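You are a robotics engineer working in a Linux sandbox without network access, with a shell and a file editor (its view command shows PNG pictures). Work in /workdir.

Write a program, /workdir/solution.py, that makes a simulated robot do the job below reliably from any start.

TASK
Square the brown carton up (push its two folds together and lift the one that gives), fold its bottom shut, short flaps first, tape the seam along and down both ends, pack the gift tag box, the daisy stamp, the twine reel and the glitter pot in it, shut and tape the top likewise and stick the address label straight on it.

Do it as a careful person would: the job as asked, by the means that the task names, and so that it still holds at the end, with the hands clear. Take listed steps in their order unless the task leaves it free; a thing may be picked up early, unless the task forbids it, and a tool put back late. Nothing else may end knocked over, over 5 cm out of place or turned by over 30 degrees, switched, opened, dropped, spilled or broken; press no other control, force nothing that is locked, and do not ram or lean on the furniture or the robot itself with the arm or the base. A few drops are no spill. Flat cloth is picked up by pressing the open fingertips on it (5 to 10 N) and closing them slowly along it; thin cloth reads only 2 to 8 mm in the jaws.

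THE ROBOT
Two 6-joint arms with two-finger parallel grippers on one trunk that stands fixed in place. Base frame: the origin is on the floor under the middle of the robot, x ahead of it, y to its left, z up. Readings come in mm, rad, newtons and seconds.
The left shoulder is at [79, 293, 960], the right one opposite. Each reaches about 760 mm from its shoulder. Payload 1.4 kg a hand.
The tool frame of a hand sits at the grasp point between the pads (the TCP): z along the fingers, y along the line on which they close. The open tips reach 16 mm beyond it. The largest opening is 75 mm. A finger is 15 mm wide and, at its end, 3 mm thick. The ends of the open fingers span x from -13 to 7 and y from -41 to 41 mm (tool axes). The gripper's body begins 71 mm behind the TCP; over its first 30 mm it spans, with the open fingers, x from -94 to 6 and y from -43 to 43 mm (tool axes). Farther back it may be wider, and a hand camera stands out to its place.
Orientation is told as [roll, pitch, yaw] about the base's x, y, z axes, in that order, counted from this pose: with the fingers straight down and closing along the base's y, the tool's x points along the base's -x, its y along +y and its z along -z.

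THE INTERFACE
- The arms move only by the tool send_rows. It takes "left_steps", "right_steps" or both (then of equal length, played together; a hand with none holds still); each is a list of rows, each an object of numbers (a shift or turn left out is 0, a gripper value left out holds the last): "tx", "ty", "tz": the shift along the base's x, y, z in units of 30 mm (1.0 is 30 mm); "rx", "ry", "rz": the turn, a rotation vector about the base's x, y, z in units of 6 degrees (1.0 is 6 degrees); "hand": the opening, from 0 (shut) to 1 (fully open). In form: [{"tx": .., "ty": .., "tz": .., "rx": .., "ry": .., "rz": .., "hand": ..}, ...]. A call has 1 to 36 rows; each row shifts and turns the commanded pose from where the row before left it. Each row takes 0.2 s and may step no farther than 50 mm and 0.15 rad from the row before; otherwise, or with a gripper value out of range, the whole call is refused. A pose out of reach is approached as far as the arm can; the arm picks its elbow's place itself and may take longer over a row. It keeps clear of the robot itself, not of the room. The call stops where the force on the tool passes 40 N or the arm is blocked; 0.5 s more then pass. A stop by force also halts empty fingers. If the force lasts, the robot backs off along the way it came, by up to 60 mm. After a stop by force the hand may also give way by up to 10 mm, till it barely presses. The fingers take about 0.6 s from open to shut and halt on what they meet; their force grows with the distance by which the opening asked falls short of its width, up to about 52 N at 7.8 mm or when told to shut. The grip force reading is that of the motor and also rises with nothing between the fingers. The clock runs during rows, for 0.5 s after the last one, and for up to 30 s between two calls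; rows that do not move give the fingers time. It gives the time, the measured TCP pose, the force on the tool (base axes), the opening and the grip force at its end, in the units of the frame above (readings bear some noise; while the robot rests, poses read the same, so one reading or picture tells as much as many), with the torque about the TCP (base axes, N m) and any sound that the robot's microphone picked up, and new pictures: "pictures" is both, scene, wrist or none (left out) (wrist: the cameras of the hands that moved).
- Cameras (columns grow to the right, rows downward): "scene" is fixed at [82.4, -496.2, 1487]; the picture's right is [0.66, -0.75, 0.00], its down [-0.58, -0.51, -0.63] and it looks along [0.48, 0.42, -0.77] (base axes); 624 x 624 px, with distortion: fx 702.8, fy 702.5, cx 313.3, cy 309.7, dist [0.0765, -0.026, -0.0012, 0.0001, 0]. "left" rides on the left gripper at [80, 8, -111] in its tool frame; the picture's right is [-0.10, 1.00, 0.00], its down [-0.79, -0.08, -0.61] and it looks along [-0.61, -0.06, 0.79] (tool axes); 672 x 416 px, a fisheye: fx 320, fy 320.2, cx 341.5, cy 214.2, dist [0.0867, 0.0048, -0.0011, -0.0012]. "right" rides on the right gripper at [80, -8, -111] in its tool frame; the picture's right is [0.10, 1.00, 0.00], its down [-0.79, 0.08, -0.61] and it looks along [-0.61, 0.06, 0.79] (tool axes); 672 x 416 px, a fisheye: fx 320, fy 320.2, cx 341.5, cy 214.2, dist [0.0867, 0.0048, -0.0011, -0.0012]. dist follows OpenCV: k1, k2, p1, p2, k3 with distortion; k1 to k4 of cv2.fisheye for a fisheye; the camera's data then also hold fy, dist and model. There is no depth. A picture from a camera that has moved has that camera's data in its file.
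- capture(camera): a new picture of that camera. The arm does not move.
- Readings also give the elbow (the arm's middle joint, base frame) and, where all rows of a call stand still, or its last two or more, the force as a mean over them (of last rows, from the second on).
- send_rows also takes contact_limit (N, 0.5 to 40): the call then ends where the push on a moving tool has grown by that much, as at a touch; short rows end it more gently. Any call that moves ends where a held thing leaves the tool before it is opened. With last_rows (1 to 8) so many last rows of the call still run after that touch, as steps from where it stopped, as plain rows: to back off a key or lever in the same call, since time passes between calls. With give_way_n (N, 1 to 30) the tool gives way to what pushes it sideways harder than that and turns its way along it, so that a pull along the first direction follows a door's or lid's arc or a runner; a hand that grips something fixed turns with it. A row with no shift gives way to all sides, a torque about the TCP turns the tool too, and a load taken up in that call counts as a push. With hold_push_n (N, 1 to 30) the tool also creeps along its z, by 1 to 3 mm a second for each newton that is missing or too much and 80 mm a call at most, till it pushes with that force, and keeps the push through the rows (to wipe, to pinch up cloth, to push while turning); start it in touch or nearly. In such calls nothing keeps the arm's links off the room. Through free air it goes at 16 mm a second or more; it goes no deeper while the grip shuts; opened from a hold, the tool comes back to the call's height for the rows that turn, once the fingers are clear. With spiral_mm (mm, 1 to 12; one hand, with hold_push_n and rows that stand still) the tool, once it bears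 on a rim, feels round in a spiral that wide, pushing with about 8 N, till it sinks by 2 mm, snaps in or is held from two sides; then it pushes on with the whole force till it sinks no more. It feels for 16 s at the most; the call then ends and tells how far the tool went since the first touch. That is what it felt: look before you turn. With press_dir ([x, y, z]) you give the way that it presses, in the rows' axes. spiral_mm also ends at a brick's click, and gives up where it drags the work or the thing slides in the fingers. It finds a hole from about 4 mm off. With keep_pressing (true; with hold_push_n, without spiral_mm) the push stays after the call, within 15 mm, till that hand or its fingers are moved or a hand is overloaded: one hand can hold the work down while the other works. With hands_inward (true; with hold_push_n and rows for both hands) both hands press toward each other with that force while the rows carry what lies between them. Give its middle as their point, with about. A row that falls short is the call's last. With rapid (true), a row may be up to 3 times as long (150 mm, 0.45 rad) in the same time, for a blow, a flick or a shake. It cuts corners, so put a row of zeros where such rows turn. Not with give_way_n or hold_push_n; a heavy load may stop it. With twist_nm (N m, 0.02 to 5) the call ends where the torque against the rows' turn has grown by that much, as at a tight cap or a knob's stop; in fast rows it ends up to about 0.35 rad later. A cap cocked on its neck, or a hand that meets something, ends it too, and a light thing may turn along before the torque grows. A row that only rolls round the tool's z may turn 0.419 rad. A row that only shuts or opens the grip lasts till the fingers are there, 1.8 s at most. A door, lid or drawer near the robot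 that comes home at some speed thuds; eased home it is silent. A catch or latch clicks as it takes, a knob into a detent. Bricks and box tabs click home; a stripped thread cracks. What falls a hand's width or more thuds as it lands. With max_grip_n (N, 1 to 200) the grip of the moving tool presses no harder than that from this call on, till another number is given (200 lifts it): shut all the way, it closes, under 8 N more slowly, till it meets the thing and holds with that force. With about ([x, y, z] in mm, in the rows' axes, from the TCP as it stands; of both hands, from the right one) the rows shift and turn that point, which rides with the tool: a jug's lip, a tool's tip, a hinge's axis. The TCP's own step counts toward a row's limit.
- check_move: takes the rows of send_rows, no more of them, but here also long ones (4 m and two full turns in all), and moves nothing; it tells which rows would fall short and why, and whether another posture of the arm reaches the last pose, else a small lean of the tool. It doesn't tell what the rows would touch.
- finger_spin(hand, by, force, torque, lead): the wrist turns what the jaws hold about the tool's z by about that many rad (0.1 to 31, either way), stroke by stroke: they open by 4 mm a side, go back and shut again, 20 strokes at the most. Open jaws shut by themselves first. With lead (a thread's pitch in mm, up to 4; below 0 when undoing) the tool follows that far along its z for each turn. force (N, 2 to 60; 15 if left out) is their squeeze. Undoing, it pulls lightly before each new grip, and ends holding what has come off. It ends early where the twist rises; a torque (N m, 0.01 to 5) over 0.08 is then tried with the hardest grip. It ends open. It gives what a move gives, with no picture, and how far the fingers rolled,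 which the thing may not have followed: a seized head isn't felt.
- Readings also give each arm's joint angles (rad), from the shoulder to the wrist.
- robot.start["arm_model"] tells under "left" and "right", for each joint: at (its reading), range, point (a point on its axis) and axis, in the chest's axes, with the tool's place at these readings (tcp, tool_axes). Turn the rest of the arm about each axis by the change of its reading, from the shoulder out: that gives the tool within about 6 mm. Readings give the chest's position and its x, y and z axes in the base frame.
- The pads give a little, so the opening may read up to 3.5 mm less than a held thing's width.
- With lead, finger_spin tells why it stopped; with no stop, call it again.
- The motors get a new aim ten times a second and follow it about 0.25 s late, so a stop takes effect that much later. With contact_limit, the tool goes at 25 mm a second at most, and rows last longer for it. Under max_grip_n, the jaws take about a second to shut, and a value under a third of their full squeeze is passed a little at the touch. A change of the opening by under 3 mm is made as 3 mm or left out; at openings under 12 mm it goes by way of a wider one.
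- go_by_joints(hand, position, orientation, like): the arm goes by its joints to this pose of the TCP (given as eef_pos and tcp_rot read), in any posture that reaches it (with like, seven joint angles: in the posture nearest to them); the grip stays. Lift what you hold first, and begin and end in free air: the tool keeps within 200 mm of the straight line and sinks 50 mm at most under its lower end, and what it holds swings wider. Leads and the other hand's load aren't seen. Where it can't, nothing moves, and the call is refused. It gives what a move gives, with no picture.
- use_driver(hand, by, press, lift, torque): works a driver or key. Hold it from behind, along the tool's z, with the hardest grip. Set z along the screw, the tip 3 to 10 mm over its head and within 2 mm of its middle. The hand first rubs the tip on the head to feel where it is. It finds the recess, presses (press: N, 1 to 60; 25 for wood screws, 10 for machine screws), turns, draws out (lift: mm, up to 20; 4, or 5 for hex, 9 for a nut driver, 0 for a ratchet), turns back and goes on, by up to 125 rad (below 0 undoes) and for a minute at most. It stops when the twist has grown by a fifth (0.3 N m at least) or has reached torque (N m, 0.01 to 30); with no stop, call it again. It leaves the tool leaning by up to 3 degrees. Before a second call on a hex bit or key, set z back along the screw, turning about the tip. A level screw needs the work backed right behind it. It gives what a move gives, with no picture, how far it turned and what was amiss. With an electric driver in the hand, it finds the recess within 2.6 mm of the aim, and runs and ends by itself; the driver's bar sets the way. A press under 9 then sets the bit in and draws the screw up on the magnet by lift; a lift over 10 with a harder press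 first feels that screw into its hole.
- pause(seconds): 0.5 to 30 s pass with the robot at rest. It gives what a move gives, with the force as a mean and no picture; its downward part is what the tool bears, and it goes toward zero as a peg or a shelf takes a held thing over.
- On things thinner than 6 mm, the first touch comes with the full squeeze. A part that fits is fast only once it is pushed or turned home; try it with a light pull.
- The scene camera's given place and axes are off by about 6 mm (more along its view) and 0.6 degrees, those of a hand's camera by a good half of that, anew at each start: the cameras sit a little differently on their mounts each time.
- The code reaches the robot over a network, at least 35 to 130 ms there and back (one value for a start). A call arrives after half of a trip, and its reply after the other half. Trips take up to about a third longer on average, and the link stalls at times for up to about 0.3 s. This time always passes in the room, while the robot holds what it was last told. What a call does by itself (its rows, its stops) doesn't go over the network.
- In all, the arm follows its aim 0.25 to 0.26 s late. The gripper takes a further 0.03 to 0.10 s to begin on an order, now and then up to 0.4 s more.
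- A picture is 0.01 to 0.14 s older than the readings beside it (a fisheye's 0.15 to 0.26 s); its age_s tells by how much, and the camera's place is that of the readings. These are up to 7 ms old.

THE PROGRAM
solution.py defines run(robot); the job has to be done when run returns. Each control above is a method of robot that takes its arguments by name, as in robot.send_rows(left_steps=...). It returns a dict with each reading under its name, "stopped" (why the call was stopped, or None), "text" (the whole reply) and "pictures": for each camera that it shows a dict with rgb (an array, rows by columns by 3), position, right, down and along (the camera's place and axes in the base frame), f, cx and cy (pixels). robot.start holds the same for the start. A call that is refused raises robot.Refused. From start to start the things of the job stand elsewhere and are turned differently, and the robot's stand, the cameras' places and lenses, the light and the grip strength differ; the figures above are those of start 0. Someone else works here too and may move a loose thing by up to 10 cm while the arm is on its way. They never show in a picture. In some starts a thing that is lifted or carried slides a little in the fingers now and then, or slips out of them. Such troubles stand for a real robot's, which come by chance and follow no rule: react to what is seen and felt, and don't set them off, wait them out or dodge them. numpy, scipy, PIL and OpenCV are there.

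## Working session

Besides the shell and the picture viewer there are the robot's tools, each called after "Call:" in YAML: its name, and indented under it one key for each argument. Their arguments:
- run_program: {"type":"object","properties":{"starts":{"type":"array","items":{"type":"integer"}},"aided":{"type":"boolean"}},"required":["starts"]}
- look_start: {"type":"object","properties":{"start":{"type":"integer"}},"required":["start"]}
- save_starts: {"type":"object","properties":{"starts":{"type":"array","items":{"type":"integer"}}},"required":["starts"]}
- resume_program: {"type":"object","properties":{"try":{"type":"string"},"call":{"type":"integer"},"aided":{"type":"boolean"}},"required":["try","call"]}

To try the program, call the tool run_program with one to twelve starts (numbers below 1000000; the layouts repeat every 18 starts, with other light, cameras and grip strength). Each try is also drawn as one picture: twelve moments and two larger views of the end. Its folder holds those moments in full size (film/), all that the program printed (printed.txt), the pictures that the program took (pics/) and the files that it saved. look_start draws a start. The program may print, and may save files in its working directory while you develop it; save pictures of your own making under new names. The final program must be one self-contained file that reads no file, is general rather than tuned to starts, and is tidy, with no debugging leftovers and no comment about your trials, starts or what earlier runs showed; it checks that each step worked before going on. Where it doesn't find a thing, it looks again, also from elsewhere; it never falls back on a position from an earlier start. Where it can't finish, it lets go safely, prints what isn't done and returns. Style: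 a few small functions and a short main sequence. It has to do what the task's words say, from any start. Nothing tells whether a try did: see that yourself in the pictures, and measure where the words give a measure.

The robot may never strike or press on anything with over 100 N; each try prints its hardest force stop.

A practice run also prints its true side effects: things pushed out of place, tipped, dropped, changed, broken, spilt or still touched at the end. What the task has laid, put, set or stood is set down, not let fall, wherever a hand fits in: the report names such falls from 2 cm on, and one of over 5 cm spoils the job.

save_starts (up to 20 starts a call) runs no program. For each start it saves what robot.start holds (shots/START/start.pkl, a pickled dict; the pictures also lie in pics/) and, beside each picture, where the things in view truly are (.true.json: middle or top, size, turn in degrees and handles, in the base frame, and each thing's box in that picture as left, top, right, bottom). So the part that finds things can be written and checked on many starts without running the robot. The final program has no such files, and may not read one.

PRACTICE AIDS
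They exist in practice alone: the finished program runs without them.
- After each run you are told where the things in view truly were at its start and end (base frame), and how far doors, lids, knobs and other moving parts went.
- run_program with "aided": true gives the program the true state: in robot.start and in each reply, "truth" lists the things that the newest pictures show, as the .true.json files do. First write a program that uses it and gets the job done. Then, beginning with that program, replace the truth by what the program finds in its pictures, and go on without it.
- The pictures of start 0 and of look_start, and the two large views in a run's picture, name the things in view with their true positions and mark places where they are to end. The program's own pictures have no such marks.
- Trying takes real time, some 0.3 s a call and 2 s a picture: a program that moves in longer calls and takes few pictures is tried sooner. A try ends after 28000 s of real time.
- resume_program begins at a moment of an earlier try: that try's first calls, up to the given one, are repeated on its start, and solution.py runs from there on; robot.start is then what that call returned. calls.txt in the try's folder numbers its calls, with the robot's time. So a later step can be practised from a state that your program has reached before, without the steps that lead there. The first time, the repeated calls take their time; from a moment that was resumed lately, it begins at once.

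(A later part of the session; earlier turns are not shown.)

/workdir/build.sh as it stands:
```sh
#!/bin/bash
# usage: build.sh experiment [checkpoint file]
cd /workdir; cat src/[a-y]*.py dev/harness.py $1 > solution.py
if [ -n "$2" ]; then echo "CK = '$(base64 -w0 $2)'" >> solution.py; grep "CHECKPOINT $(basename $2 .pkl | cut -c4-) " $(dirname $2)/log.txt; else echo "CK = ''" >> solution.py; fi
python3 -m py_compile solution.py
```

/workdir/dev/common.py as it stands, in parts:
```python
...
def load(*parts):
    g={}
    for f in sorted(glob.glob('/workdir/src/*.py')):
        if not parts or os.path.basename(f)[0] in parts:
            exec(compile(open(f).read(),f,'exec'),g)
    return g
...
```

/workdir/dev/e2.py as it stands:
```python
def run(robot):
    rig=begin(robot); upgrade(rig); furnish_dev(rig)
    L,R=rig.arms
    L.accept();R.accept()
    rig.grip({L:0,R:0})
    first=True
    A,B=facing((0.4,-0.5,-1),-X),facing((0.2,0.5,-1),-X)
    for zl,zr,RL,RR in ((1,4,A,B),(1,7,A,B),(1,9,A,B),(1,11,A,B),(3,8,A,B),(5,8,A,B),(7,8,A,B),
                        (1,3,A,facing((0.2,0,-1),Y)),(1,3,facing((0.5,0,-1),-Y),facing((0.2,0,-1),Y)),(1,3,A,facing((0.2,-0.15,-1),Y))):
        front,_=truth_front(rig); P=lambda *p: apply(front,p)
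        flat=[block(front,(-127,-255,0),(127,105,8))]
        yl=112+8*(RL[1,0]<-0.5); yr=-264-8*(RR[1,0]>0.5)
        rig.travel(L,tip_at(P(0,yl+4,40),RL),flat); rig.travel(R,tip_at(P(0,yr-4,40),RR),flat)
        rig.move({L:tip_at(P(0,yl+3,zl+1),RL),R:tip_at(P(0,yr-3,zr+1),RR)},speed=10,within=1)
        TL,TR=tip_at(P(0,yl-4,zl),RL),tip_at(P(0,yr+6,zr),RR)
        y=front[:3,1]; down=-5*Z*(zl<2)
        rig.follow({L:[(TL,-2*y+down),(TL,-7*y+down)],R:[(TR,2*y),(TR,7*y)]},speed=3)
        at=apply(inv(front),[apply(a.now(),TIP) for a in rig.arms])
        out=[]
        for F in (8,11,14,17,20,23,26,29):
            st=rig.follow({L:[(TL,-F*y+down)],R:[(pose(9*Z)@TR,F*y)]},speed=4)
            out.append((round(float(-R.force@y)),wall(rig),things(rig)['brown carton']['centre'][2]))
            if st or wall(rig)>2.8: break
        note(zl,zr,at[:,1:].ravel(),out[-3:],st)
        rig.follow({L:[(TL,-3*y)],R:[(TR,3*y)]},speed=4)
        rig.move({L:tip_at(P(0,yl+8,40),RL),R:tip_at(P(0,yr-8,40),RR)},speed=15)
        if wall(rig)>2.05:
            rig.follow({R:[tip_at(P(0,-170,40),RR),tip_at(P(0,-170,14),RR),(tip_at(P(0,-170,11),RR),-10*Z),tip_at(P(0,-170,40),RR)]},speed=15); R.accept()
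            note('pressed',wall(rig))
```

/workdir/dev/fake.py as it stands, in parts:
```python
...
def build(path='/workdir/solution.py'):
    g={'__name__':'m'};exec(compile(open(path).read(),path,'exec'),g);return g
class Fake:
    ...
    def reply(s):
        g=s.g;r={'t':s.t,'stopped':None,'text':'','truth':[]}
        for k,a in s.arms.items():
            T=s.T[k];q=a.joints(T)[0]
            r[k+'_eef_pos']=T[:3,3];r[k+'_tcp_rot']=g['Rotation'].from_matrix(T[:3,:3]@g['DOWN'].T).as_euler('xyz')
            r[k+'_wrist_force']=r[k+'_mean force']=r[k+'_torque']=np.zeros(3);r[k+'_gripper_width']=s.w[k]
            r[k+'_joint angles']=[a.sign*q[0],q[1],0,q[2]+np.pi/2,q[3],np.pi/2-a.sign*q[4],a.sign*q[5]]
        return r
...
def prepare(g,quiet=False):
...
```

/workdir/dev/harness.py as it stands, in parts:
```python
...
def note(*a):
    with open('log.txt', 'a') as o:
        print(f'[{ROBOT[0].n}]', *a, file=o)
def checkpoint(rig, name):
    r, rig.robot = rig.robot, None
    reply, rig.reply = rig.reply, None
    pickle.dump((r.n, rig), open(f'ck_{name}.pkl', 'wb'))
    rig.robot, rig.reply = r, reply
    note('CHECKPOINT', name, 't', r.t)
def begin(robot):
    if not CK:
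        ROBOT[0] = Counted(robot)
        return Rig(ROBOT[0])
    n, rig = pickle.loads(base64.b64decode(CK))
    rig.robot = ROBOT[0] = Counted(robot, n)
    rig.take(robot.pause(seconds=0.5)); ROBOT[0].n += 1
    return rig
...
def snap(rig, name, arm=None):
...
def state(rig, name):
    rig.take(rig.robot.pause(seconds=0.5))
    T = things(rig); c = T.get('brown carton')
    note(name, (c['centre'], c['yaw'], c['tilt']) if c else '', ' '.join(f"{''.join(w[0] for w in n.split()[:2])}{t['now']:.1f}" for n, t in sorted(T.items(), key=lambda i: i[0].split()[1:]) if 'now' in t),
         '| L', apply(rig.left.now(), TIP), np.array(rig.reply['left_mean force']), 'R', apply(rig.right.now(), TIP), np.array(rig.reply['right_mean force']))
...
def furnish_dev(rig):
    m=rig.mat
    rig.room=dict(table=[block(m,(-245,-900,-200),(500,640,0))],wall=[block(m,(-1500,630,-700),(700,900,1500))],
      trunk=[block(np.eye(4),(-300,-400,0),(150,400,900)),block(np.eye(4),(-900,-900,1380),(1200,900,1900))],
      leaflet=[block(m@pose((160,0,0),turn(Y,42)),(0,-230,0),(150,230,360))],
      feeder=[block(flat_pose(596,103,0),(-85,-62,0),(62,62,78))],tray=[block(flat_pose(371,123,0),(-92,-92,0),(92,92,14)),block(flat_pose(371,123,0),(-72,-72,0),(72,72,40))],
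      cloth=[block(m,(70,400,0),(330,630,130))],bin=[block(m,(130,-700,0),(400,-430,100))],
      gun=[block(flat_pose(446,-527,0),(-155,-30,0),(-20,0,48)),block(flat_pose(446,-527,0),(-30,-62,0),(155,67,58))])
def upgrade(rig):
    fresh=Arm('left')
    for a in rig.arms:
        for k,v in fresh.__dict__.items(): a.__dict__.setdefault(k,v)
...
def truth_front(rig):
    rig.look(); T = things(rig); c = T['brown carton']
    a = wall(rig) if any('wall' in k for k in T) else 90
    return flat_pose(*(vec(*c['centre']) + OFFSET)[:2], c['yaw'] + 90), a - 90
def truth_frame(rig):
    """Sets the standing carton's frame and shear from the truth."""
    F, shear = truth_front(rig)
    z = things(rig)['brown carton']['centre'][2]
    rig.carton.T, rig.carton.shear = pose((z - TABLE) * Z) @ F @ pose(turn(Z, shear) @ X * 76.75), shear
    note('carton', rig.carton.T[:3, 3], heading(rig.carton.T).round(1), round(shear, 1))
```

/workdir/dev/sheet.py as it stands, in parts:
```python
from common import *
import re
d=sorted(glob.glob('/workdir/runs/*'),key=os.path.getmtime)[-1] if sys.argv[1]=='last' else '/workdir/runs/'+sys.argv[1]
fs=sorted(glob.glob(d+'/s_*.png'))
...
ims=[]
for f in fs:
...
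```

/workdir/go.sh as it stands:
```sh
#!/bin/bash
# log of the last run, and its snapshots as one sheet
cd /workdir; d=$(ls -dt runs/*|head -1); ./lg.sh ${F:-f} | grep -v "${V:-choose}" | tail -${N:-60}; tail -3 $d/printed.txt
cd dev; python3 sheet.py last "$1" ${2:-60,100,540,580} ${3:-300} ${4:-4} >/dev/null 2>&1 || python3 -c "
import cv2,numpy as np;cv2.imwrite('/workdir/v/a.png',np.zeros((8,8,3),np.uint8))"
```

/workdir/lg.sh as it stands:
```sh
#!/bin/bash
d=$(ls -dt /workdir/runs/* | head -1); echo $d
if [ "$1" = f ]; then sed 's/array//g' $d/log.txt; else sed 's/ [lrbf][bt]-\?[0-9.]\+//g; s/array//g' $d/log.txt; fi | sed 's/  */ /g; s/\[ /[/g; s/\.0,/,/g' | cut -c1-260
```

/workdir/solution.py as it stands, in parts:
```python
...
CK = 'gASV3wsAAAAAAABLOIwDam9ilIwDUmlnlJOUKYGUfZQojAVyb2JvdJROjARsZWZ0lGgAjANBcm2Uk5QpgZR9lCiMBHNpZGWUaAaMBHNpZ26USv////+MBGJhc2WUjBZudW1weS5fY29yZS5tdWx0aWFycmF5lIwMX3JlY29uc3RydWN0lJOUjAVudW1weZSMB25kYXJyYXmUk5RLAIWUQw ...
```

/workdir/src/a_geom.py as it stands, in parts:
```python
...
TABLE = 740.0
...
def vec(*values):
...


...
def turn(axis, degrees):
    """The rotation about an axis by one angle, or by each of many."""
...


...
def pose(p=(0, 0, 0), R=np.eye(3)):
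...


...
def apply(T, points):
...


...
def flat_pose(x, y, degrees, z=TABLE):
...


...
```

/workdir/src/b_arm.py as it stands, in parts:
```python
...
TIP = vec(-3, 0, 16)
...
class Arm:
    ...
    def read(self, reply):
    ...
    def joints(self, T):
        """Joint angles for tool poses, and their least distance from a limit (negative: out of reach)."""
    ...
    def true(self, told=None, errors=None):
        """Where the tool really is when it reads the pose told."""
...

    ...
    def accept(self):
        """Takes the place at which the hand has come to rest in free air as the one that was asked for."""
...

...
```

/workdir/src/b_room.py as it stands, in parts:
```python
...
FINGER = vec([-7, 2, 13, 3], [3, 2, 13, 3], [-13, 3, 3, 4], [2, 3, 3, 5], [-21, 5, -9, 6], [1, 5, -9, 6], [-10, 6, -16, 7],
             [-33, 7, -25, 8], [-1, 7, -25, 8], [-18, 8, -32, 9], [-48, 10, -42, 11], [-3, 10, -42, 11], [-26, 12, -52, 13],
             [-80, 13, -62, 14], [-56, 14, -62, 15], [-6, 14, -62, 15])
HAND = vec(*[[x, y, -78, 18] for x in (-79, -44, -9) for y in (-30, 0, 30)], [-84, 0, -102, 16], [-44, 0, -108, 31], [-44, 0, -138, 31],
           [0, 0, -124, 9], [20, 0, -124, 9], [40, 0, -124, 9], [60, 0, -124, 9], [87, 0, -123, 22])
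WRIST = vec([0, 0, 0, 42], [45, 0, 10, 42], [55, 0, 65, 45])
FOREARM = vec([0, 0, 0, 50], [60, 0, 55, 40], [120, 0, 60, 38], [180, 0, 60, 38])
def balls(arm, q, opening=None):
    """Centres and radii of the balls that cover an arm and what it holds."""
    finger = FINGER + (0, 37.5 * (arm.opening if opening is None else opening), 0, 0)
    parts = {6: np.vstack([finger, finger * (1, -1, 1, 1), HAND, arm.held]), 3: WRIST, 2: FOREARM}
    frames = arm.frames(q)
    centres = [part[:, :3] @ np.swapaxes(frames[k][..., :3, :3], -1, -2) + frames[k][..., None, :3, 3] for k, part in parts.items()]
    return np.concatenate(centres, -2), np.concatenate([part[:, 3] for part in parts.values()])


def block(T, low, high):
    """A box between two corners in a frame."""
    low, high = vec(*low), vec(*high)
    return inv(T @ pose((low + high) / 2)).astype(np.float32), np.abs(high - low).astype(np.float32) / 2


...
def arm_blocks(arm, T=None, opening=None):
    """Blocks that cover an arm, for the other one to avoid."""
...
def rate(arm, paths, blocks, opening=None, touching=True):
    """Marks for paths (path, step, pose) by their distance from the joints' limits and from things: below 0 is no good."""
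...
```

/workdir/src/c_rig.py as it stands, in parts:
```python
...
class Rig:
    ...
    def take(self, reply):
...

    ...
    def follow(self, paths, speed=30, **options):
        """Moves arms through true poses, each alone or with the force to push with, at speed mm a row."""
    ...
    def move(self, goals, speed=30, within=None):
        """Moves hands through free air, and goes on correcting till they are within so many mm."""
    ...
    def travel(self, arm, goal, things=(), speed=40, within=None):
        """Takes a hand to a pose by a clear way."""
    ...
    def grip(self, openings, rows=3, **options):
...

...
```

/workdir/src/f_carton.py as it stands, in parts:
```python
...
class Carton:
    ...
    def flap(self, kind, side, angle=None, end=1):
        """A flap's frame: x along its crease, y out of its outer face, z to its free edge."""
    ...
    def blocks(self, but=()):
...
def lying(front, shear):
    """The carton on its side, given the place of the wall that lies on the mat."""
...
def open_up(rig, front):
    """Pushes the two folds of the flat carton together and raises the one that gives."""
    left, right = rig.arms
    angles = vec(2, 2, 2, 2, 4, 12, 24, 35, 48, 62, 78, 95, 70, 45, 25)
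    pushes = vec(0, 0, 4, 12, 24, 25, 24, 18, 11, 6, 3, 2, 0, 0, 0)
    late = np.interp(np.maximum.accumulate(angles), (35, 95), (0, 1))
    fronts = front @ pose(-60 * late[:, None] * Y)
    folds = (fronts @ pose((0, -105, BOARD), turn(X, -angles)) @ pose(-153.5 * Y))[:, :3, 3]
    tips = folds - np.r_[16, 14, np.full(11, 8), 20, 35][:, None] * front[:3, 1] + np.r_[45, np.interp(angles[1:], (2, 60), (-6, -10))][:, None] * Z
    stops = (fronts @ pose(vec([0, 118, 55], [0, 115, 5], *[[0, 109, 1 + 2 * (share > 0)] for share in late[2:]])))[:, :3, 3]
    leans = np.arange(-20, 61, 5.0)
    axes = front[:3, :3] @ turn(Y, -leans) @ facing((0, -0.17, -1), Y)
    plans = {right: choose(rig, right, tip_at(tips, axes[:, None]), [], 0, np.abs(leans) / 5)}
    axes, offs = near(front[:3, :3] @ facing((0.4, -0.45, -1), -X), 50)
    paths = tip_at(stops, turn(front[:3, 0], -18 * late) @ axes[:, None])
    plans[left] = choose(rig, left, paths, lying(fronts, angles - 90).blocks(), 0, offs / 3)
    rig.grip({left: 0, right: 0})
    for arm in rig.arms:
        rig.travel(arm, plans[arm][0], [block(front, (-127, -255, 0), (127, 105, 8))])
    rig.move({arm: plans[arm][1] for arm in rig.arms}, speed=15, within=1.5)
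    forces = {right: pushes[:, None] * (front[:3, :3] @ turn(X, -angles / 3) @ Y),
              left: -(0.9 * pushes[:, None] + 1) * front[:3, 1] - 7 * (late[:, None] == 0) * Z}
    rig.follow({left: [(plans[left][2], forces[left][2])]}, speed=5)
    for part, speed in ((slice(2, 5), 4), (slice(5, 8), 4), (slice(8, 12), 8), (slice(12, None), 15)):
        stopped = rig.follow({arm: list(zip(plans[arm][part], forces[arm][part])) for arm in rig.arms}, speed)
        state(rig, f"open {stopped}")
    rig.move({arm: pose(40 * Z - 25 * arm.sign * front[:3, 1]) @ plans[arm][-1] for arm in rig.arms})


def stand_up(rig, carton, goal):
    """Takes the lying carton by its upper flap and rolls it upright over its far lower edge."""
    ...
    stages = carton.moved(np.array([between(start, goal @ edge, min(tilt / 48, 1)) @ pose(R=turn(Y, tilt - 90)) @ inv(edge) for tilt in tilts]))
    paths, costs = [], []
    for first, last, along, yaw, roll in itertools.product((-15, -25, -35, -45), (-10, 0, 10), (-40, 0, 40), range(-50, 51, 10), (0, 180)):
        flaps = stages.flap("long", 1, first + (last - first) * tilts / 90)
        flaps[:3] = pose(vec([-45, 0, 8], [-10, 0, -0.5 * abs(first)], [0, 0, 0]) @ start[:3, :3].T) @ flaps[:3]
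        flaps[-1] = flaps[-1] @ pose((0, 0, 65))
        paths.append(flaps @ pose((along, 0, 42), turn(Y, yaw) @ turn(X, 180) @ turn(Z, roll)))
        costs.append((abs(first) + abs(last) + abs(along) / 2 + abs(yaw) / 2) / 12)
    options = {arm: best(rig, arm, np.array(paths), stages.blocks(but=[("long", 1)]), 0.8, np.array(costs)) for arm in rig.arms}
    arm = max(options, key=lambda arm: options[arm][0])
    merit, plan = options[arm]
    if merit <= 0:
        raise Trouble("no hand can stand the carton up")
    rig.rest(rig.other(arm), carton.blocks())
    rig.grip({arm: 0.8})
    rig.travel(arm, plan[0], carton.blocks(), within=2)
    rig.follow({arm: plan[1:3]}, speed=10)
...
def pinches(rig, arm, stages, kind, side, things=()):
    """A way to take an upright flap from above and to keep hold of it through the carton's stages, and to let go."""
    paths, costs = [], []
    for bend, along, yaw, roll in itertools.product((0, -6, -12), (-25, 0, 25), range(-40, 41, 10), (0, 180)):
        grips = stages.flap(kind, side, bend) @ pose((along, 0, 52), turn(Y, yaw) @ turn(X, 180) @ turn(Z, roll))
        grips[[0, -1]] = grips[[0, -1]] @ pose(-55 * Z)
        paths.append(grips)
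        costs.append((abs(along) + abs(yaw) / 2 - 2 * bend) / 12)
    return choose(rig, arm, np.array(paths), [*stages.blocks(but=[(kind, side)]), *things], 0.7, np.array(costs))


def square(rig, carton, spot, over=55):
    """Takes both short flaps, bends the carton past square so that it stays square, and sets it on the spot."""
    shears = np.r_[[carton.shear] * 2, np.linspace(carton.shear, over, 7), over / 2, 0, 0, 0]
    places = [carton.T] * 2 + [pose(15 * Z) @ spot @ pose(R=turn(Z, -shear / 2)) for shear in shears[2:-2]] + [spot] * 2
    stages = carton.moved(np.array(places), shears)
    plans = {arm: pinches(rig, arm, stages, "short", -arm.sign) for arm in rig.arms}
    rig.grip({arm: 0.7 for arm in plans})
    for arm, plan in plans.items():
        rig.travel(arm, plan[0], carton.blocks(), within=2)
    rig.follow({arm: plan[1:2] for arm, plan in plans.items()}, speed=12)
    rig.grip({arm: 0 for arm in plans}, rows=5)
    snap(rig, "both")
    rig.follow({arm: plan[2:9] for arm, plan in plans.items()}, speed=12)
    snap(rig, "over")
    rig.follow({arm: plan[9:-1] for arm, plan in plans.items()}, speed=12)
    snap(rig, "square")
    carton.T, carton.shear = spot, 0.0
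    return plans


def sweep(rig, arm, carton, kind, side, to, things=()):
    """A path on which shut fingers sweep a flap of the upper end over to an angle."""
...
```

View /workdir/v/a.png

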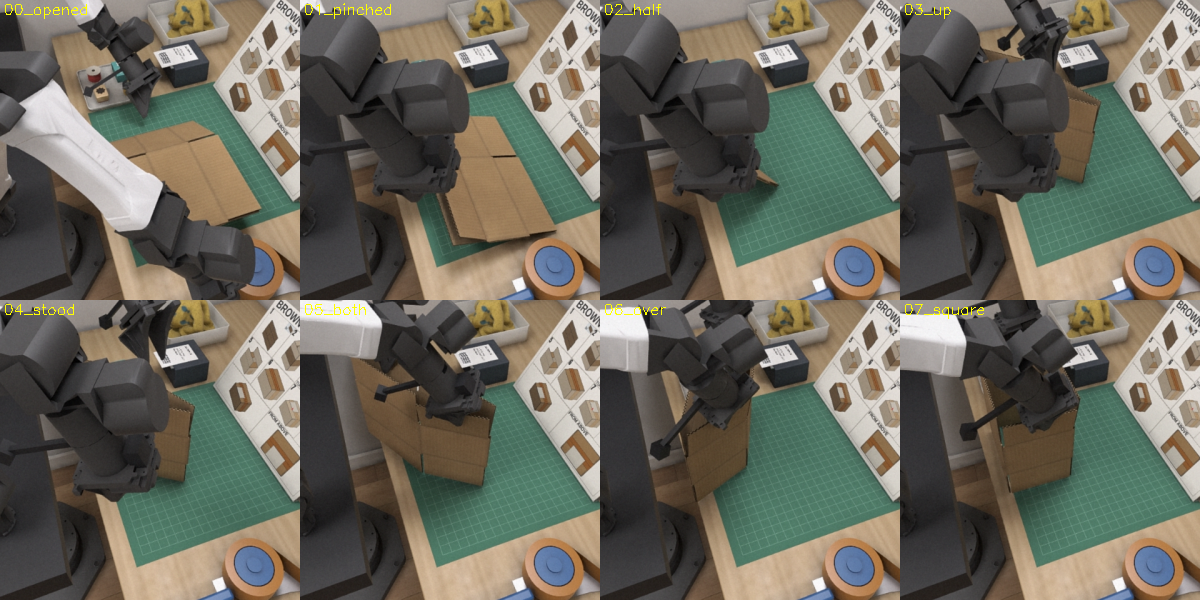

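```bash
cd /workdir; python3 - <<'E'
s=open('/workdir/src/f_carton.py').read()
s=s.replace("*[[0, 109, 1 + 2 * (share > 0)] for share in late[2:]]","*[[0, 109, 1 + 8 * (share > 0)] for share in late[2:]]")
s=s.replace("angles = vec(2, 2, 2, 2, 4, 12, 24, 35, 48, 62, 78, 95, 70, 45, 25)\n    pushes = vec(0, 0, 4, 12, 24, 25, 24, 18, 11, 6, 3, 2, 0, 0, 0)\n    late = np.interp(np.maximum.accumulate(angles), (35, 95), (0, 1))",
"angles = vec(2, 2, 2, 2, 4, 12, 24, 35, 48, 62, 78, 97, 70, 45, 25)\n    pushes = vec(0, 0, 4, 12, 24, 25, 22, 12, 6, 3, 2, 2, 0, 0, 0)\n    late = np.interp(np.maximum.accumulate(angles), (47, 97), (0, 1))")
s=s.replace("grips = stages.flap(kind, side, bend) @","grips = stages.flap(kind, side, bend * np.clip(stages.shear / 40, 0, 1)) @")
s=s.replace("over=55","over=66").replace("itertools.product((0, -6, -12), (-25","itertools.product((0, -7, -14), (-25")
s=s.replace("[pose(15 * Z) @ spot @ pose(R=turn(Z, -shear / 2)) for shear in shears[2:-2]] + [spot] * 2","[pose(10 * Z) @ spot @ pose(R=turn(Z, -shear / 2)) for shear in shears[2:-2]] + [pose(-3 * Z) @ spot] * 2")
open('/workdir/src/f_carton.py','w').write(s)
E
cat > dev/e1.py <<'E'

def run(robot):
    rig=begin(robot); upgrade(rig); furnish_dev(rig)
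    L,R=rig.arms
    L.accept();R.accept()
    carton=rig.carton
    spot=flat_pose(345,-125,0,TABLE+127)
    rig.plans=plans=square(rig,carton,spot)
    rig.grip({R:0.7}); state(rig,'right open')
    rig.move({R:plans[R][-1]},speed=15)
    truth_frame(rig)
    checkpoint(rig,'square')
    plan,angles=sweep(rig,R,carton,'short',-1,130,arm_blocks(L))
    rig.grip({R:0})
    rig.travel(R,plan[0],carton.blocks(),within=2)
    for k in range(1,len(plan)):
        rig.follow({R:plan[k:k+1]},speed=10)
        (snap if k%3==1 else state)(rig,f'fold{angles[k]:.0f}')
    rig.follow({R:[plan[-3]]},speed=10); state(rig,'back')
    checkpoint(rig,'one')
    rig.follow({R:[pose((0,0,30))@plan[-3]]},speed=10); state(rig,'back')
    rig.follow({R:[pose((0,0,100))@plan[-3]]},speed=10); snap(rig,'free'); snap(rig,'freeR',R)
E
./build.sh dev/e1.py runs/037_start16/ck_stood.pkl; cd dev; python3 fake.py
```

```text
[89] CHECKPOINT stood t 138.3
   reachable 18 of 162
   along [ 53.3   9.7 -84. ] cam [-66.  -57.3 -48.5] gaps [19.6 -5.5 -5.5 18.4 21.2 20.3 16.   8.6 -6.  13.6 20.3 20.3 62.7] block 18 [207.   4.  76.] ball 20 [442.8 -25.6 999.8]
   along [ 28.4 -19.1 -94. ] cam [-77.9  52.5 -34.2] gaps [23.2 -7.4 -7.4 -2.7 10.4 25.2 33.3 29.4  3.2 33.3 24.6 24.6 34.4] block 21 [207.   4.  76.] ball 20 [254.9 -71.7 980.6]
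   along [ 28.4 -19.1 -94. ] cam [-77.9  52.5 -34.2] gaps [23.2 -7.4 -7.4 -2.7 10.4 25.2 31.4 30.3 12.5 30.4 24.6 24.6 34.4] block 21 [207.   4.  76.] ball 20 [254.9 -71.7 980.6]
choose left 0 of 162 mark -4.8 along [ 53.3 -35.9 -76.6] cam [-63.5  42.8 -64.3]
TROUBLE the left hand cannot get at its work
robot time 0.5 cpu 0.08799886703491211 bad 0
```

```bash
cd /workdir; python3 - <<'E'
s=open('/workdir/src/b_room.py').read()
a=s.index('    finger = FINGER + (0');b=s.index('def block(')
s=s[:a]+'''    parts = {6: np.vstack([FINGER, FINGER * (1, -1, 1, 1), HAND, arm.held]), 3: WRIST, 2: FOREARM}
    frames = arm.frames(q)
    centres = [part[:, :3] @ np.swapaxes(frames[k][..., :3, :3], -1, -2) + frames[k][..., None, :3, 3] for k, part in parts.items()]
    apart = 37.5 * np.asarray(arm.opening if opening is None else opening)[..., None, None] * frames[6][..., None, :3, 1]
    centres[0][..., :32, :] += apart * np.repeat((1, -1), 16)[:, None]
    return np.concatenate(centres, -2), np.concatenate([part[:, 3] for part in parts.values()])


'''+s[b:]
open('/workdir/src/b_room.py','w').write(s)
s=open('/workdir/src/f_carton.py').read()
s=s.replace("for bend, along, yaw, roll in itertools.product((0, -7, -14), (-25, 0, 25),","for bend, height, along, yaw, roll in itertools.product((0, -7, -14), (52, 62), (-30, -15, 0, 15, 30),")
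s=s.replace("pose((along, 0, 52), turn(Y, yaw)","pose((along, 0, height), turn(Y, yaw)").replace("(abs(along) + abs(yaw) / 2 - 2 * bend) / 12","(abs(along) + abs(yaw) / 2 - 2 * bend + height) / 12")
s=s.replace("*things], 0.7, np.array(costs))","*things], np.r_[0.5, 0.5, np.zeros(len(grips) - 4), 0.5, 0.5], np.array(costs))").replace("{arm: 0.7 for arm in plans}","{arm: 0.5 for arm in plans}")
s=s.replace('''stages.blocks(but=[("long", 1)]), 0.8,''','''stages.blocks(but=[("long", 1)]), np.r_[0.8, 0.8, np.zeros(8), 0.6, 0.6],''')
open('/workdir/src/f_carton.py','w').write(s)
E
cat > dev/t21.py <<'E'
from common import *
import fake
g=fake.build();fake.prepare(g,True);globals().update(g)
n,rig=pickle.load(open('/workdir/runs/037_start16/ck_opened.pkl','rb'))
furnish_dev(rig)
def best2(rig,arm,paths,things,opening,cost=0):
    blocks=[p for gr in rig.room.values() for p in gr]+list(things)
    marks=rate(arm,paths,blocks,opening).reshape(4,3,3,-1,2); q,m=arm.joints(paths); m=m.min(1).reshape(marks.shape)
    print(arm.side,'reach',(m>.07).sum((1,2,3,4)),'ok',(marks>0).sum((1,2,3,4)),'best',marks.max((1,2,3,4)))
    print('  first steps reach',(arm.joints(paths[:,:3])[1].min(1)>.07).reshape(marks.shape).sum((1,2,3,4)),'ok',(rate(arm,paths[:,:3],[p for gr in rig.room.values() for p in gr],0.8)>0).reshape(marks.shape).sum((1,2,3,4)))
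    return -1,None
g['best']=best2
for y in (-200,-140):
  c=lying(flat_pose(419,y,0),-50.)
  try: stand_up(rig,c,flat_pose(345,-125,25,867))
  except Trouble: pass
E
./build.sh dev/e1.py; cd dev; python3 t21.py
```

```text
left reach [10 10 10 10] ok [0 0 7 7] best [-0.9 -0.9  5.   5.4]
  first steps reach [54 24 18 18] ok [ 0  0 18 18]
right reach [ 6  6 12 28] ok [0 0 0 8] best [-1.5 -1.3 -1.5  2.3]
  first steps reach [ 45  45  63 114] ok [  0  24  63 114]
left reach [10 10 10 10] ok [0 0 7 7] best [-0.9 -0.9  5.   5.4]
  first steps reach [69 39 36 30] ok [ 0  0 36 30]
right reach [ 6  9 12 26] ok [0 1 4 8] best [-1.5  1.1  3.1  3.4]
  first steps reach [ 36  54  63 111] ok [  0  27  63 111]
```

```bash
cd /workdir; python3 - <<'E'
s=open('/workdir/dev/e1.py').read()
s=s.replace('''    carton=rig.carton
    spot=flat_pose(345,-125,0,TABLE+127)
''','''    front,_=truth_front(rig)
    open_up(rig,front)
    rig.carton=carton=lying(*truth_front(rig))
    checkpoint(rig,'opened')
    spot=flat_pose(345,-125,0,TABLE+127)
    stand_up(rig,carton,spot@pose(R=turn(Z,-carton.shear/3)))
    truth_frame(rig)
    checkpoint(rig,'stood')
''').replace("R:0.7","R:0.5")
open('/workdir/dev/e1.py','w').write(s)
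E
./build.sh dev/e1.py runs/012_start16/ck_cal.pkl; cd dev; python3 fake.py
```

```text
[56] CHECKPOINT cal t 74.8
choose right 12 of 17 mark 0.5 along [  0.  -16.8 -98.6] cam [  0.   98.6 -16.8]
choose left 4 of 238 mark 0.7 along [ 34.3 -38.6 -85.7] cam [-93.9 -14.1 -31.2]
choose left 12 of 792 mark 4.0 along [ 52.7 -76.6 -36.9] cam [ 62.8  64.3 -43.9]
choose right 5 of 792 mark 1.0 along [ 69.6 -17.4 -69.6] cam [-12.3 -98.5  12.3]
choose left 35 of 540 mark 2.6 along [ 28.6 -18.8 -94. ] cam [-78.5  51.6 -34.2]
choose right 69 of 540 mark 4.8 along [ 41.8 -27.5 -86.6] cam [-72.4  47.6 -50. ]
choose right 13 of 1032 mark 0.5 along [ 26.2  22.  -94. ] cam [-96.5   3.  -26.2]
robot time 101.20000000000007 cpu 2.865497589111328 bad 0
```

Call:
resume_program:
  try: "runs/012_start16"
  call: 56
  aided: true

```text
start 16: the program crashed; ended at 139 s after 32 calls; force stops 1, the hardest at 40 N; side effects: none; picture: runs/038_start16/film.png
truly, at the start (base frame, mm): brown carton middle [425.0, -140.0, 742.0], turned -90.0 degrees; gift tag box middle [422.0, 160.0, 758.0], turned -90.0 degrees; brown carton inside top [380.0, -140.0, 818.0], turned -90.0 degrees; daisy stamp middle [338.0, 83.0, 756.0], turned -90.0 degrees; twine reel middle [338.0, 167.0, 761.0], turned -90.0 degrees; glitter pot middle [422.0, 75.0, 761.0], turned -90.0 degrees; address label middle [579.0, 105.0, 815.0], turned -90.0 degrees; brown carton left bottom flap middle [340.0, -110.0, 748.0], turned to 0.0 degrees (shut 90.0, open 0.0); brown carton front bottom flap middle [336.0, -140.0, 742.0], turned to 0.0 degrees (shut 90.0, open 0.0); picking tray middle [380.0, 125.0, 746.0], turned -90.0 degrees; brown carton left wall middle [425.0, -110.0,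 748.0], turned to 2.0 degrees (shut 90.0, open 0.0); brown carton back bottom flap middle [336.0, -290.0, 751.0], turned to 0.0 degrees (shut 90.0, open 0.0); brown carton left top flap middle [510.0, -110.0, 748.0], turned to 0.0 degrees (shut 90.0, open 0.0); brown carton back wall middle [425.0, -290.0, 751.0], turned to 178.0 degrees (shut 90.0, open 0.0); brown carton front top flap middle [514.0, -140.0, 742.0], turned to 0.0 degrees (shut 90.0, open 0.0); brown carton right bottom flap middle [340.0, -320.0, 744.0], turned to -0.0 degrees (shut 90.0, open 0.0)
truly, at the end (base frame, mm): brown carton middle [308.0, -62.0, 866.0], turned -70.0 degrees; gift tag box middle [423.0, 161.0, 758.0], turned -90.0 degrees; brown carton inside top [381.0, -36.0, 911.0], turned -70.0 degrees; daisy stamp middle [339.0, 85.0, 756.0], turned -90.0 degrees; twine reel middle [339.0, 169.0, 761.0], turned -90.0 degrees; glitter pot middle [423.0, 76.0, 761.0], turned -90.0 degrees; address label middle [579.0, 105.0, 815.0], turned -90.0 degrees; brown carton back bottom flap middle [412.0, -173.0, 955.0], turned to -5.3 degrees (shut 90.0, open 0.0); brown carton right bottom flap middle [392.0, -218.0, 951.0], turned to -0.4 degrees (shut 90.0, open 0.0); brown carton front bottom flap middle [308.0, -62.0, 955.0], turned to 0.1 degrees (shut 90.0, open 0.0); brown carton left bottom flap middle [325.0, -18.0, 951.0], turned to 0.0 degrees (shut 90.0, open 0.0); brown carton back wall middle [409.0, -175.0, 866.0], turned to 159.3 degrees (shut 90.0, open 0.0); brown carton right wall middle [393.0, -218.0, 866.0], turned to 20.7 degrees (shut 90.0, open 0.0); brown carton left wall middle [325.0, -18.0, 866.0], turned to 20.7 degrees (shut 90.0, open 0.0); brown carton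 back top flap middle [409.0, -175.0, 778.0], turned to 0.8 degrees (shut 90.0, open 0.0); brown carton right top flap middle [393.0, -218.0, 782.0], turned to 0.5 degrees (shut 90.0, open 0.0)
truly, parts that move: brown carton left bottom flap turns from 90 (shut) to 0 (open) degrees: 0 at the start, 0 to 0 on the way, 0 at the end; brown carton front bottom flap turns from 90 (shut) to 0 (open) degrees: 0 at the start, 0 to 0.1 on the way, 0.1 at the end; brown carton left wall turns from 90 (shut) to 0 (open) degrees: 2 at the start, 2 to 80.3 on the way, 20.7 at the end; brown carton back bottom flap turns from 90 (shut) to 0 (open) degrees: 0 at the start, -22 to 1.1 on the way, -5.3 at the end; brown carton left top flap turns from 90 (shut) to 0 (open) degrees: 0 at the start, -2 to 0 on the way, -1 at the end; brown carton back wall turns from 90 (shut) to 0 (open) degrees: 178 at the start, 99.7 to 178 on the way, 159.3 at the end; brown carton front top flap turns from 90 (shut) to 0 (open) degrees: 0 at the start, 0 to 2.5 on the way, 1.5 at the end; brown carton right bottom flap turns from 90 (shut) to 0 (open) degrees: -0 at the start, -0.4 to -0 on the way, -0.4 at the end
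Traceback (most recent call last):
  File "solution.py", line 1039, in run
    rig.plans=plans=square(rig,carton,spot)
                    ~~~~~~^^^^^^^^^^^^^^^^^
  File "solution.py", line 854, in square
    plans = {arm: pinches(rig, arm, stages, "short", -arm.sign) for arm in rig.arms}
                  ~~~~~~~^^^^^^^^^^^^^^^^^^^^^^^^^^^^^^^^^^^^^^
  File "solution.py", line 846, in pinches
    return choose(rig, arm, np.array(paths), [*stages.blocks(but=[(kind, side)]), *things], np.r_[0.5, 0.5, np.zeros(len(grips) - 4), 0.5, 0.5], np.array(costs))
  File "solution.py", line 764, in choose
    raise Trouble(f"the {arm.side} hand cannot get at its work")
job.Trouble: the left hand cannot get at its work
```

```bash
/workdir/go.sh 4,5,6,7,8,9,10,11
```

```text
/workdir/runs/038_start16
[65] open None ([425, -135, 742.0], -90, 0) rb-0.0 lb0.0 bb0.0 lt0.0 rt-0.0 rw3.3 lw3.3 bw176.7 | L [416. -27.7 742. ] [-3.5 28.4 11.6] R [414.2 -403.2 746.7] [0.5 -25.5 -0.9]
[67] open None ([428, -136, 742.0], -88, 0) lb0.0 rb-0.0 bb0.0 fb0.0 lt0.0 rt-0.0 lw38.7 rw38.7 bw141.3 | L [415.7 -28.8 743. ] [-3. 16.6 11.5] R [425.5 -371.2 831.3] [-0. -11.4 2. ]
[69] open stopped in row 16 (left hand): the force on the tool passed its limit at 40 N (the readings are from after the stop); the commanded pose is now the measured one ([428, -178, 744.0], -88, 0) lb0.0 rb-0.0 bb0.0 fb0.0 lt0.0 rt-0.0 lw80.3 rw80.3 bw99.7 |
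[71] open None ([425, -199, 743.0], -91, 0) lb0.0 rb-0.0 fb0.0 lt0.0 rt-0.0 lw29.4 rw29.4 bw150.6 | L [412.7 -91.5 746.3] [-1.6 2.5 1.6] R [411.9 -476.9 797.2] [-1.7 2.1 0.9]
[73] CHECKPOINT opened t 109.5
[80] pinched ([433, -187, 782.0], -91, 20) bb-22 rb-0 fb0 lb0 bt-1 rt1 bw178 rw2 lw2 | L [343. -311.2 840. ] [0.2 -0.9 -1.1] R [257.8 -423.2 1019.1] [0.3 0.1 -1.7]
[82] half ([242, -83, 843.0], -71, 55) bb-12 fb0 lb0 bt-1 rt1 ft2 lt-2 bw167 lw13 | L [256.4 -203.6 947.6] [1.4 -0.1 0. ] R [257.8 -423.2 1019.1] [0. 0.7 -1.8]
[84] up ([308, -61, 867.0], -70, 91) bb1 rb-0 fb0 lb0 bt1 rt0 bw160 rw20 lw20 | L [390.8 -151.2 961. ] [-5.3 5. 3.6] R [257.9 -423.3 1019.4] [-0.2 -0.2 -2.1]
[88] carton [349. -122.2 866. ] 20.0 -69.3
[88] CHECKPOINT stood t 138.8
  File "solution.py", line 764, in choose
    raise Trouble(f"the {arm.side} hand cannot get at its work")
job.Trouble: the left hand cannot get at its work
```

View /workdir/v/a.png

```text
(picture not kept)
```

```bash
cd /workdir; grep -E "^6[5-9] |^70 " runs/038_start16/trace.txt | cut -c1-420; grep choose runs/038_start16/log.txt | head -2; ls runs/038_start16/film; cat runs/038_start16/calls.txt | sed -n 64,72p | cut -c1-150
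```

```text
65 t=92.2 pause [('seconds', 0.5)] stopped=None  
66 t=97.3 send_rows [('left_steps', 22), ('right_steps', 22)] stopped=None L [414.8, -32.5, 761.6] F[-4.0, 16.5, 11.9] w0.0 R [426.7, -355.4, 834.5] F[-0.1, -10.4, 2.6] w0.0 
67 t=98.5 pause [('seconds', 0.5)] stopped=None  
68 t=102.4 send_rows [('left_steps', 17), ('right_steps', 17)] stopped=stopped in row 16 (left hand): the force on the tool passed its limit at 40 N (the readings are from after the stop); the commanded pose is now the measured one L [415.3, -66.7, 761.9] F[0.0, 0.4, -0.2] w0.0 R [425.5, -311.9, 892.9] F[-0.7, -1.3, 0.6] w0.0 stops so far: 1, the hardest at 40 N | stopped in row 16 (left hand): the force on the tool 
69 t=103.5 pause [('seconds', 0.5)] stopped=None  stops so far: 1, the hardest at 40 N
70 t=107.2 send_rows [('left_steps', 15), ('right_steps', 15)] stopped=None L [412.3, -86.6, 764.4] F[-1.9, 2.7, 1.5] w0.0 R [416.2, -461.7, 803.4] F[-1.8, 3.0, 1.3] w0.0 stops so far: 1, the hardest at 40 N
[58] choose right 9 of 17 mark 5.6 along [ 49.3 -16.8 -85.4] cam [  8.4  98.6 -14.5]
[58] choose left 5 of 238 mark 0.7 along [ 34.3 -38.6 -85.7] cam [-93.9 -14.1 -31.2]
00_70s.png
01_76s.png
02_81s.png
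03_87s.png
04_92s.png
05_104s.png
06_109s.png
07_121s.png
08_126s.png
09_131s.png
10_139s.png
11_139s.png
64 91.0 s send_rows
65 92.2 s pause
66 97.3 s send_rows
67 98.5 s pause
68 102.4 s send_rows
69 103.5 s pause
70 107.2 s send_rows
71 108.4 s pause
72 109.5 s send_rows
```

View /workdir/runs/038_start16/film/05_104s.png

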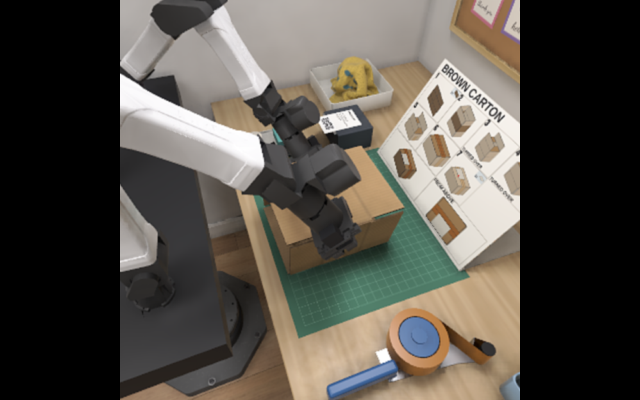

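```bash
cd /workdir/dev; cat > t22.py <<'E'
from common import *
import fake
g=fake.build();fake.prepare(g,True);globals().update(g)
n,rig=pickle.loads(base64.b64decode(CK)); upgrade(rig); furnish_dev(rig)
f=fake.Fake(g,{a.side:a.reading for a in rig.arms}); rig.robot=f; rig.take(f.reply())
for a in rig.arms: a.accept()
play=rig.play
def p2(tracks,**o):
    if len(tracks)==2 and len(tracks[rig.left])==17:
        for T,U in zip(tracks[rig.left],tracks[rig.right]):
            q=rig.left.joints(T)[0]; c,r=balls(rig.left,q,0); c2,r2=balls(rig.right,rig.right.joints(U)[0],0)
            d=np.linalg.norm(c[:,None]-c2,axis=2)-r[:,None]-r2
            print(apply(rig.left.true(T),TIP),np.degrees(q),(c[:,2]-r).min().round(),(c[32:,2]-r[32:]).min().round(),d.min().round(),np.unravel_index(d.argmin(),d.shape))
    return play(tracks,**o)
rig.play=p2
open_up(rig,flat_pose(416,-142,0))
E
python3 t22.py | sed 's/np.int64//g'
```

```text
[398.7 -83.4 758.2] [-40.3  44.7  12.   -4.6 -14.6 -43.1] 762.0 804.0 159.0 ((38), (48))
[403.5 -82.9 765.2] [-39.9  43.9  11.9  -4.4 -14.3 -43. ] 769.0 811.0 157.0 ((38), (48))
[407.8 -82.1 770.8] [-39.6  43.2  11.7  -4.2 -14.1 -43. ] 774.0 816.0 156.0 ((38), (48))
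[412.3 -81.1 776.3] [-39.3  42.6  11.6  -4.1 -13.8 -42.9] 780.0 821.0 155.0 ((38), (48))
[417.1 -79.8 781.9] [-39.   42.   11.5  -3.9 -13.4 -42.9] 786.0 826.0 155.0 ((38), (48))
[412.7 -75.7 768.1] [-38.9  43.2  12.6  -5.4 -13.7 -43.3] 772.0 813.0 163.0 ((38), (48))
[412.1 -74.9 764.4] [-38.8  43.7  13.   -6.2 -13.9 -43.7] 768.0 809.0 167.0 ((38), (48))
[411.8 -74.5 761.6] [-38.6  44.   13.3  -6.9 -14.2 -44.1] 765.0 806.0 169.0 ((38), (48))
[411.6 -74.1 758.9] [-38.5  44.4  13.6  -7.7 -14.4 -44.6] 763.0 803.0 172.0 ((51), (48))
[411.4 -77.1 758.1] [-38.5  44.8  13.9  -9.1 -15.1 -45.3] 762.0 801.0 168.0 ((51), (48))
[411.1 -80.1 757.2] [-38.5  45.3  14.1 -10.5 -15.8 -46. ] 761.0 798.0 164.0 ((51), (48))
[410.9 -83.2 756.4] [-38.6  45.7  14.3 -12.  -16.4 -46.7] 760.0 796.0 160.0 ((51), (48))
[410.7 -86.3 755.5] [-38.6  46.2  14.5 -13.5 -17.  -47.4] 759.0 794.0 156.0 ((51), (48))
[410.4 -91.6 755.5] [-38.7  46.8  14.7 -15.5 -17.9 -48.4] 760.0 792.0 150.0 ((51), (48))
[410.1 -96.8 755.5] [-38.9  47.5  14.8 -17.5 -18.8 -49.4] 760.0 790.0 143.0 ((51), (48))
[ 409.8 -102.1  755.6] [-39.   48.2  14.9 -19.6 -19.7 -50.4] 760.0 787.0 136.0 ((51), (48))
[ 409.6 -107.3  755.6] [-39.2  49.   14.9 -21.7 -20.5 -51.5] 760.0 785.0 130.0 ((51), (48))
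```

```bash
cd /workdir; python3 - <<'E'
s=open('/workdir/src/f_carton.py').read()
s=s.replace("(slice(8, 12), 8), (slice(12, None), 15)","*[(slice(k, k + 1), 8) for k in range(8, 12)], (slice(12, None), 15)")
s=s.replace('''        state(rig, f"open {stopped}")''','''        note(left.force, right.force, stopped and stopped[:50]); snap(rig, "open", left)''')
open('/workdir/src/f_carton.py','w').write(s)
E
cat > dev/e2.py <<'E'

def run(robot):
    rig=begin(robot); upgrade(rig); furnish_dev(rig)
    L,R=rig.arms
    L.accept();R.accept()
    front,_=truth_front(rig)
    open_up(rig,front)
E
./build.sh dev/e2.py runs/012_start16/ck_cal.pkl
```

```text
[56] CHECKPOINT cal t 74.8
```

Call:
resume_program:
  try: "runs/012_start16"
  call: 56
  aided: true

```text
start 16: the program ran to its end; ended at 117 s after 29 calls; force stops 0; side effects: none; picture: runs/039_start16/film.png
truly, at the start (base frame, mm): brown carton middle [425.0, -140.0, 742.0], turned -90.0 degrees; gift tag box middle [422.0, 160.0, 758.0], turned -90.0 degrees; brown carton inside top [380.0, -140.0, 818.0], turned -90.0 degrees; daisy stamp middle [338.0, 83.0, 756.0], turned -90.0 degrees; twine reel middle [338.0, 167.0, 761.0], turned -90.0 degrees; glitter pot middle [422.0, 75.0, 761.0], turned -90.0 degrees; address label middle [579.0, 105.0, 815.0], turned -90.0 degrees; brown carton left bottom flap middle [340.0, -110.0, 748.0], turned to 0.0 degrees (shut 90.0, open 0.0); brown carton front bottom flap middle [336.0, -140.0, 742.0], turned to 0.0 degrees (shut 90.0, open 0.0); picking tray middle [380.0, 125.0, 746.0], turned -90.0 degrees; brown carton left wall middle [425.0, -110.0, 748.0], turned to 2.0 degrees (shut 90.0, open 0.0); brown carton back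 bottom flap middle [336.0, -290.0, 751.0], turned to 0.0 degrees (shut 90.0, open 0.0); brown carton left top flap middle [510.0, -110.0, 748.0], turned to 0.0 degrees (shut 90.0, open 0.0); brown carton back wall middle [425.0, -290.0, 751.0], turned to 178.0 degrees (shut 90.0, open 0.0); brown carton front top flap middle [514.0, -140.0, 742.0], turned to 0.0 degrees (shut 90.0, open 0.0); brown carton right bottom flap middle [340.0, -320.0, 744.0], turned to -0.0 degrees (shut 90.0, open 0.0)
truly, at the end (base frame, mm): brown carton middle [424.0, -201.0, 742.0], turned -89.0 degrees; gift tag box middle [422.0, 160.0, 758.0], turned -90.0 degrees; brown carton inside top [380.0, -202.0, 818.0], turned -89.0 degrees; daisy stamp middle [338.0, 83.0, 756.0], turned -90.0 degrees; twine reel middle [338.0, 167.0, 761.0], turned -90.0 degrees; glitter pot middle [422.0, 75.0, 761.0], turned -90.0 degrees; address label middle [579.0, 105.0, 815.0], turned -90.0 degrees; brown carton left wall middle [423.0, -150.0, 796.0], turned to 42.3 degrees (shut 90.0, open 0.0); blue tape gun middle [455.0, -525.0, 769.0], turned 0.0 degrees; brown carton left bottom flap middle [339.0, -152.0, 796.0], turned to 0.0 degrees (shut 90.0, open 0.0); brown carton left top flap middle [508.0, -148.0, 796.0], turned to 0.0 degrees (shut 90.0, open 0.0); brown carton right wall middle [427.0, -363.0, 793.0], turned to 42.3 degrees (shut 90.0, open 0.0); brown carton right bottom flap middle [342.0, -364.0, 793.0], turned to -0.0 degrees (shut 90.0, open 0.0); brown carton front bottom flap middle [336.0, -202.0, 742.0], turned to 0.1 degrees (shut 90.0, open 0.0); brown carton right top flap middle [512.0, -361.0, 793.0], turned to -0.0 degrees (shut 90.0, open 0.0); brown carton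 back wall middle [426.0, -312.0, 847.0], turned to 137.7 degrees (shut 90.0, open 0.0)
truly, parts that move: brown carton left bottom flap turns from 90 (shut) to 0 (open) degrees: 0 at the start, 0 to 0 on the way, 0 at the end; brown carton front bottom flap turns from 90 (shut) to 0 (open) degrees: 0 at the start, 0 to 0.2 on the way, 0.1 at the end; brown carton left wall turns from 90 (shut) to 0 (open) degrees: 2 at the start, 2 to 99.1 on the way, 42.3 at the end; brown carton back bottom flap turns from 90 (shut) to 0 (open) degrees: 0 at the start, 0 to 0 on the way, 0 at the end; brown carton left top flap turns from 90 (shut) to 0 (open) degrees: 0 at the start, 0 to 0 on the way, 0 at the end; brown carton back wall turns from 90 (shut) to 0 (open) degrees: 178 at the start, 80.9 to 178 on the way, 137.7 at the end; brown carton front top flap turns from 90 (shut) to 0 (open) degrees: 0 at the start, 0 to 0.1 on the way, 0.1 at the end; brown carton right bottom flap turns from 90 (shut) to 0 (open) degrees: -0 at the start, -0 to -0 on the way, -0 at the end
```

```bash
F=n /workdir/go.sh 2,3,4,5 0,0,1,1 500 2
```

```text
/workdir/runs/039_start16
[64] [-0.3 26.5 11.8] [-0.7 -23.9 -1.1] None
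[66] open ([425, -135, 742.0], -90, 0) rw3 lw3 bw177 | L [415.8 -27.5 742.2] [-3.4 27.7 12.3] R [414.1 -403.2 745.4] [1.5 -25.6 -1.8]
[67] [-1. 15. 12.3] [-0.2 -10. 3.2] None
[69] open ([429, -135, 742.0], -88, 0) lw40 rw40 bw140 | L [415.2 -29.2 743. ] [-0.9 15.2 12.8] R [428.1 -369.2 834.3] [-0.1 -10.8 2.3]
[70] [0.8 5.9 -3.7] [-0.1 -6.1 0.4] None
[72] open ([427, -139, 743.0], -88, 0) lw51 rw51 bw129 | L [413.2 -31.6 743.9] [1.9 5.4 -1.9] R [423.1 -353.6 854.3] [0.7 -6.1 -0.4]
[73] [1.8 2.6 0.1] [-1.1 -3.6 -1.3] None
[75] open ([425, -154, 743.0], -89, 0) lw60 rw60 bw120 | L [412.6 -45.8 742.7] [0.4 3. 0.6] R [418.3 -346.5 869.6] [-1.1 -3.5 -1.4]
[76] [-0.6 4. 1.6] [0.3 -3.5 -0.8] None
[78] open ([426, -171, 743.0], -89, 1) lw76 rw76 bw104 | L [413.8 -63. 742.7] [1. 3.1 1.8] R [419. -327.4 884.9] [-0.2 -3.2 -1.4]
[79] [-0.6 2.9 0.5] [1.5 -2. -0.2] None
[81] open ([427, -198, 744.0], -88, 1) lw99 rw99 bw81 | L [412.5 -90.3 743. ] [0.3 3.2 1.3] R [420.1 -295.3 889.5] [-0.6 -1.9 -1.4]
[82] [-0.2 1.1 0.9] [-1.4 2. 0.7] None
[84] open ([424, -201, 742.0], -89, 0) lw43 rw43 | L [412. -92.9 743.6] [0.2 1.2 2. ] R [415.9 -480.8 800.1] [-1.8 2. 0.4]
```

View /workdir/v/a.png

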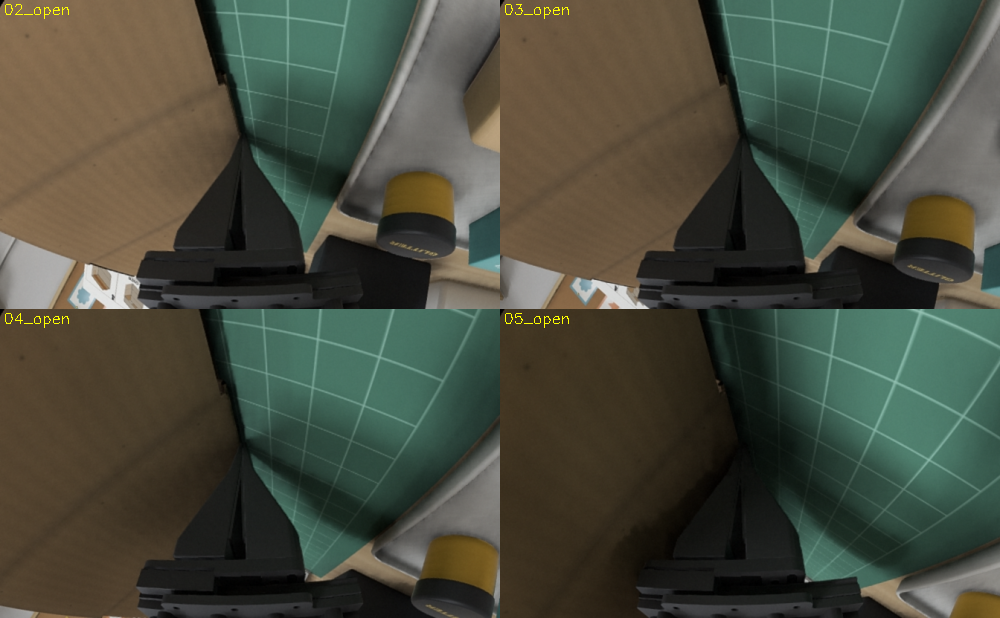

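```bash
cd /workdir; python3 - <<'E'
s=open('/workdir/src/f_carton.py').read()
s=s.replace("*[(slice(k, k + 1), 8) for k in range(8, 12)], (slice(12, None), 15)","(slice(8, 9), 4), (slice(9, 12), 6), (slice(12, None), 15)")
s=s.replace('''        note(left.force, right.force, stopped and stopped[:50]); snap(rig, "open", left)''','''        state(rig, f"open {stopped and stopped[:50]}")''')
s=s.replace("1 + 8 * (share > 0)","1 + 14 * (share > 0)")
open('/workdir/src/f_carton.py','w').write(s)
E
./build.sh dev/e1.py runs/012_start16/ck_cal.pkl; cd dev; python3 fake.py | tail -1
```

```text
[56] CHECKPOINT cal t 74.8
robot time 102.90000000000006 cpu 2.9362680912017822 bad 0
```

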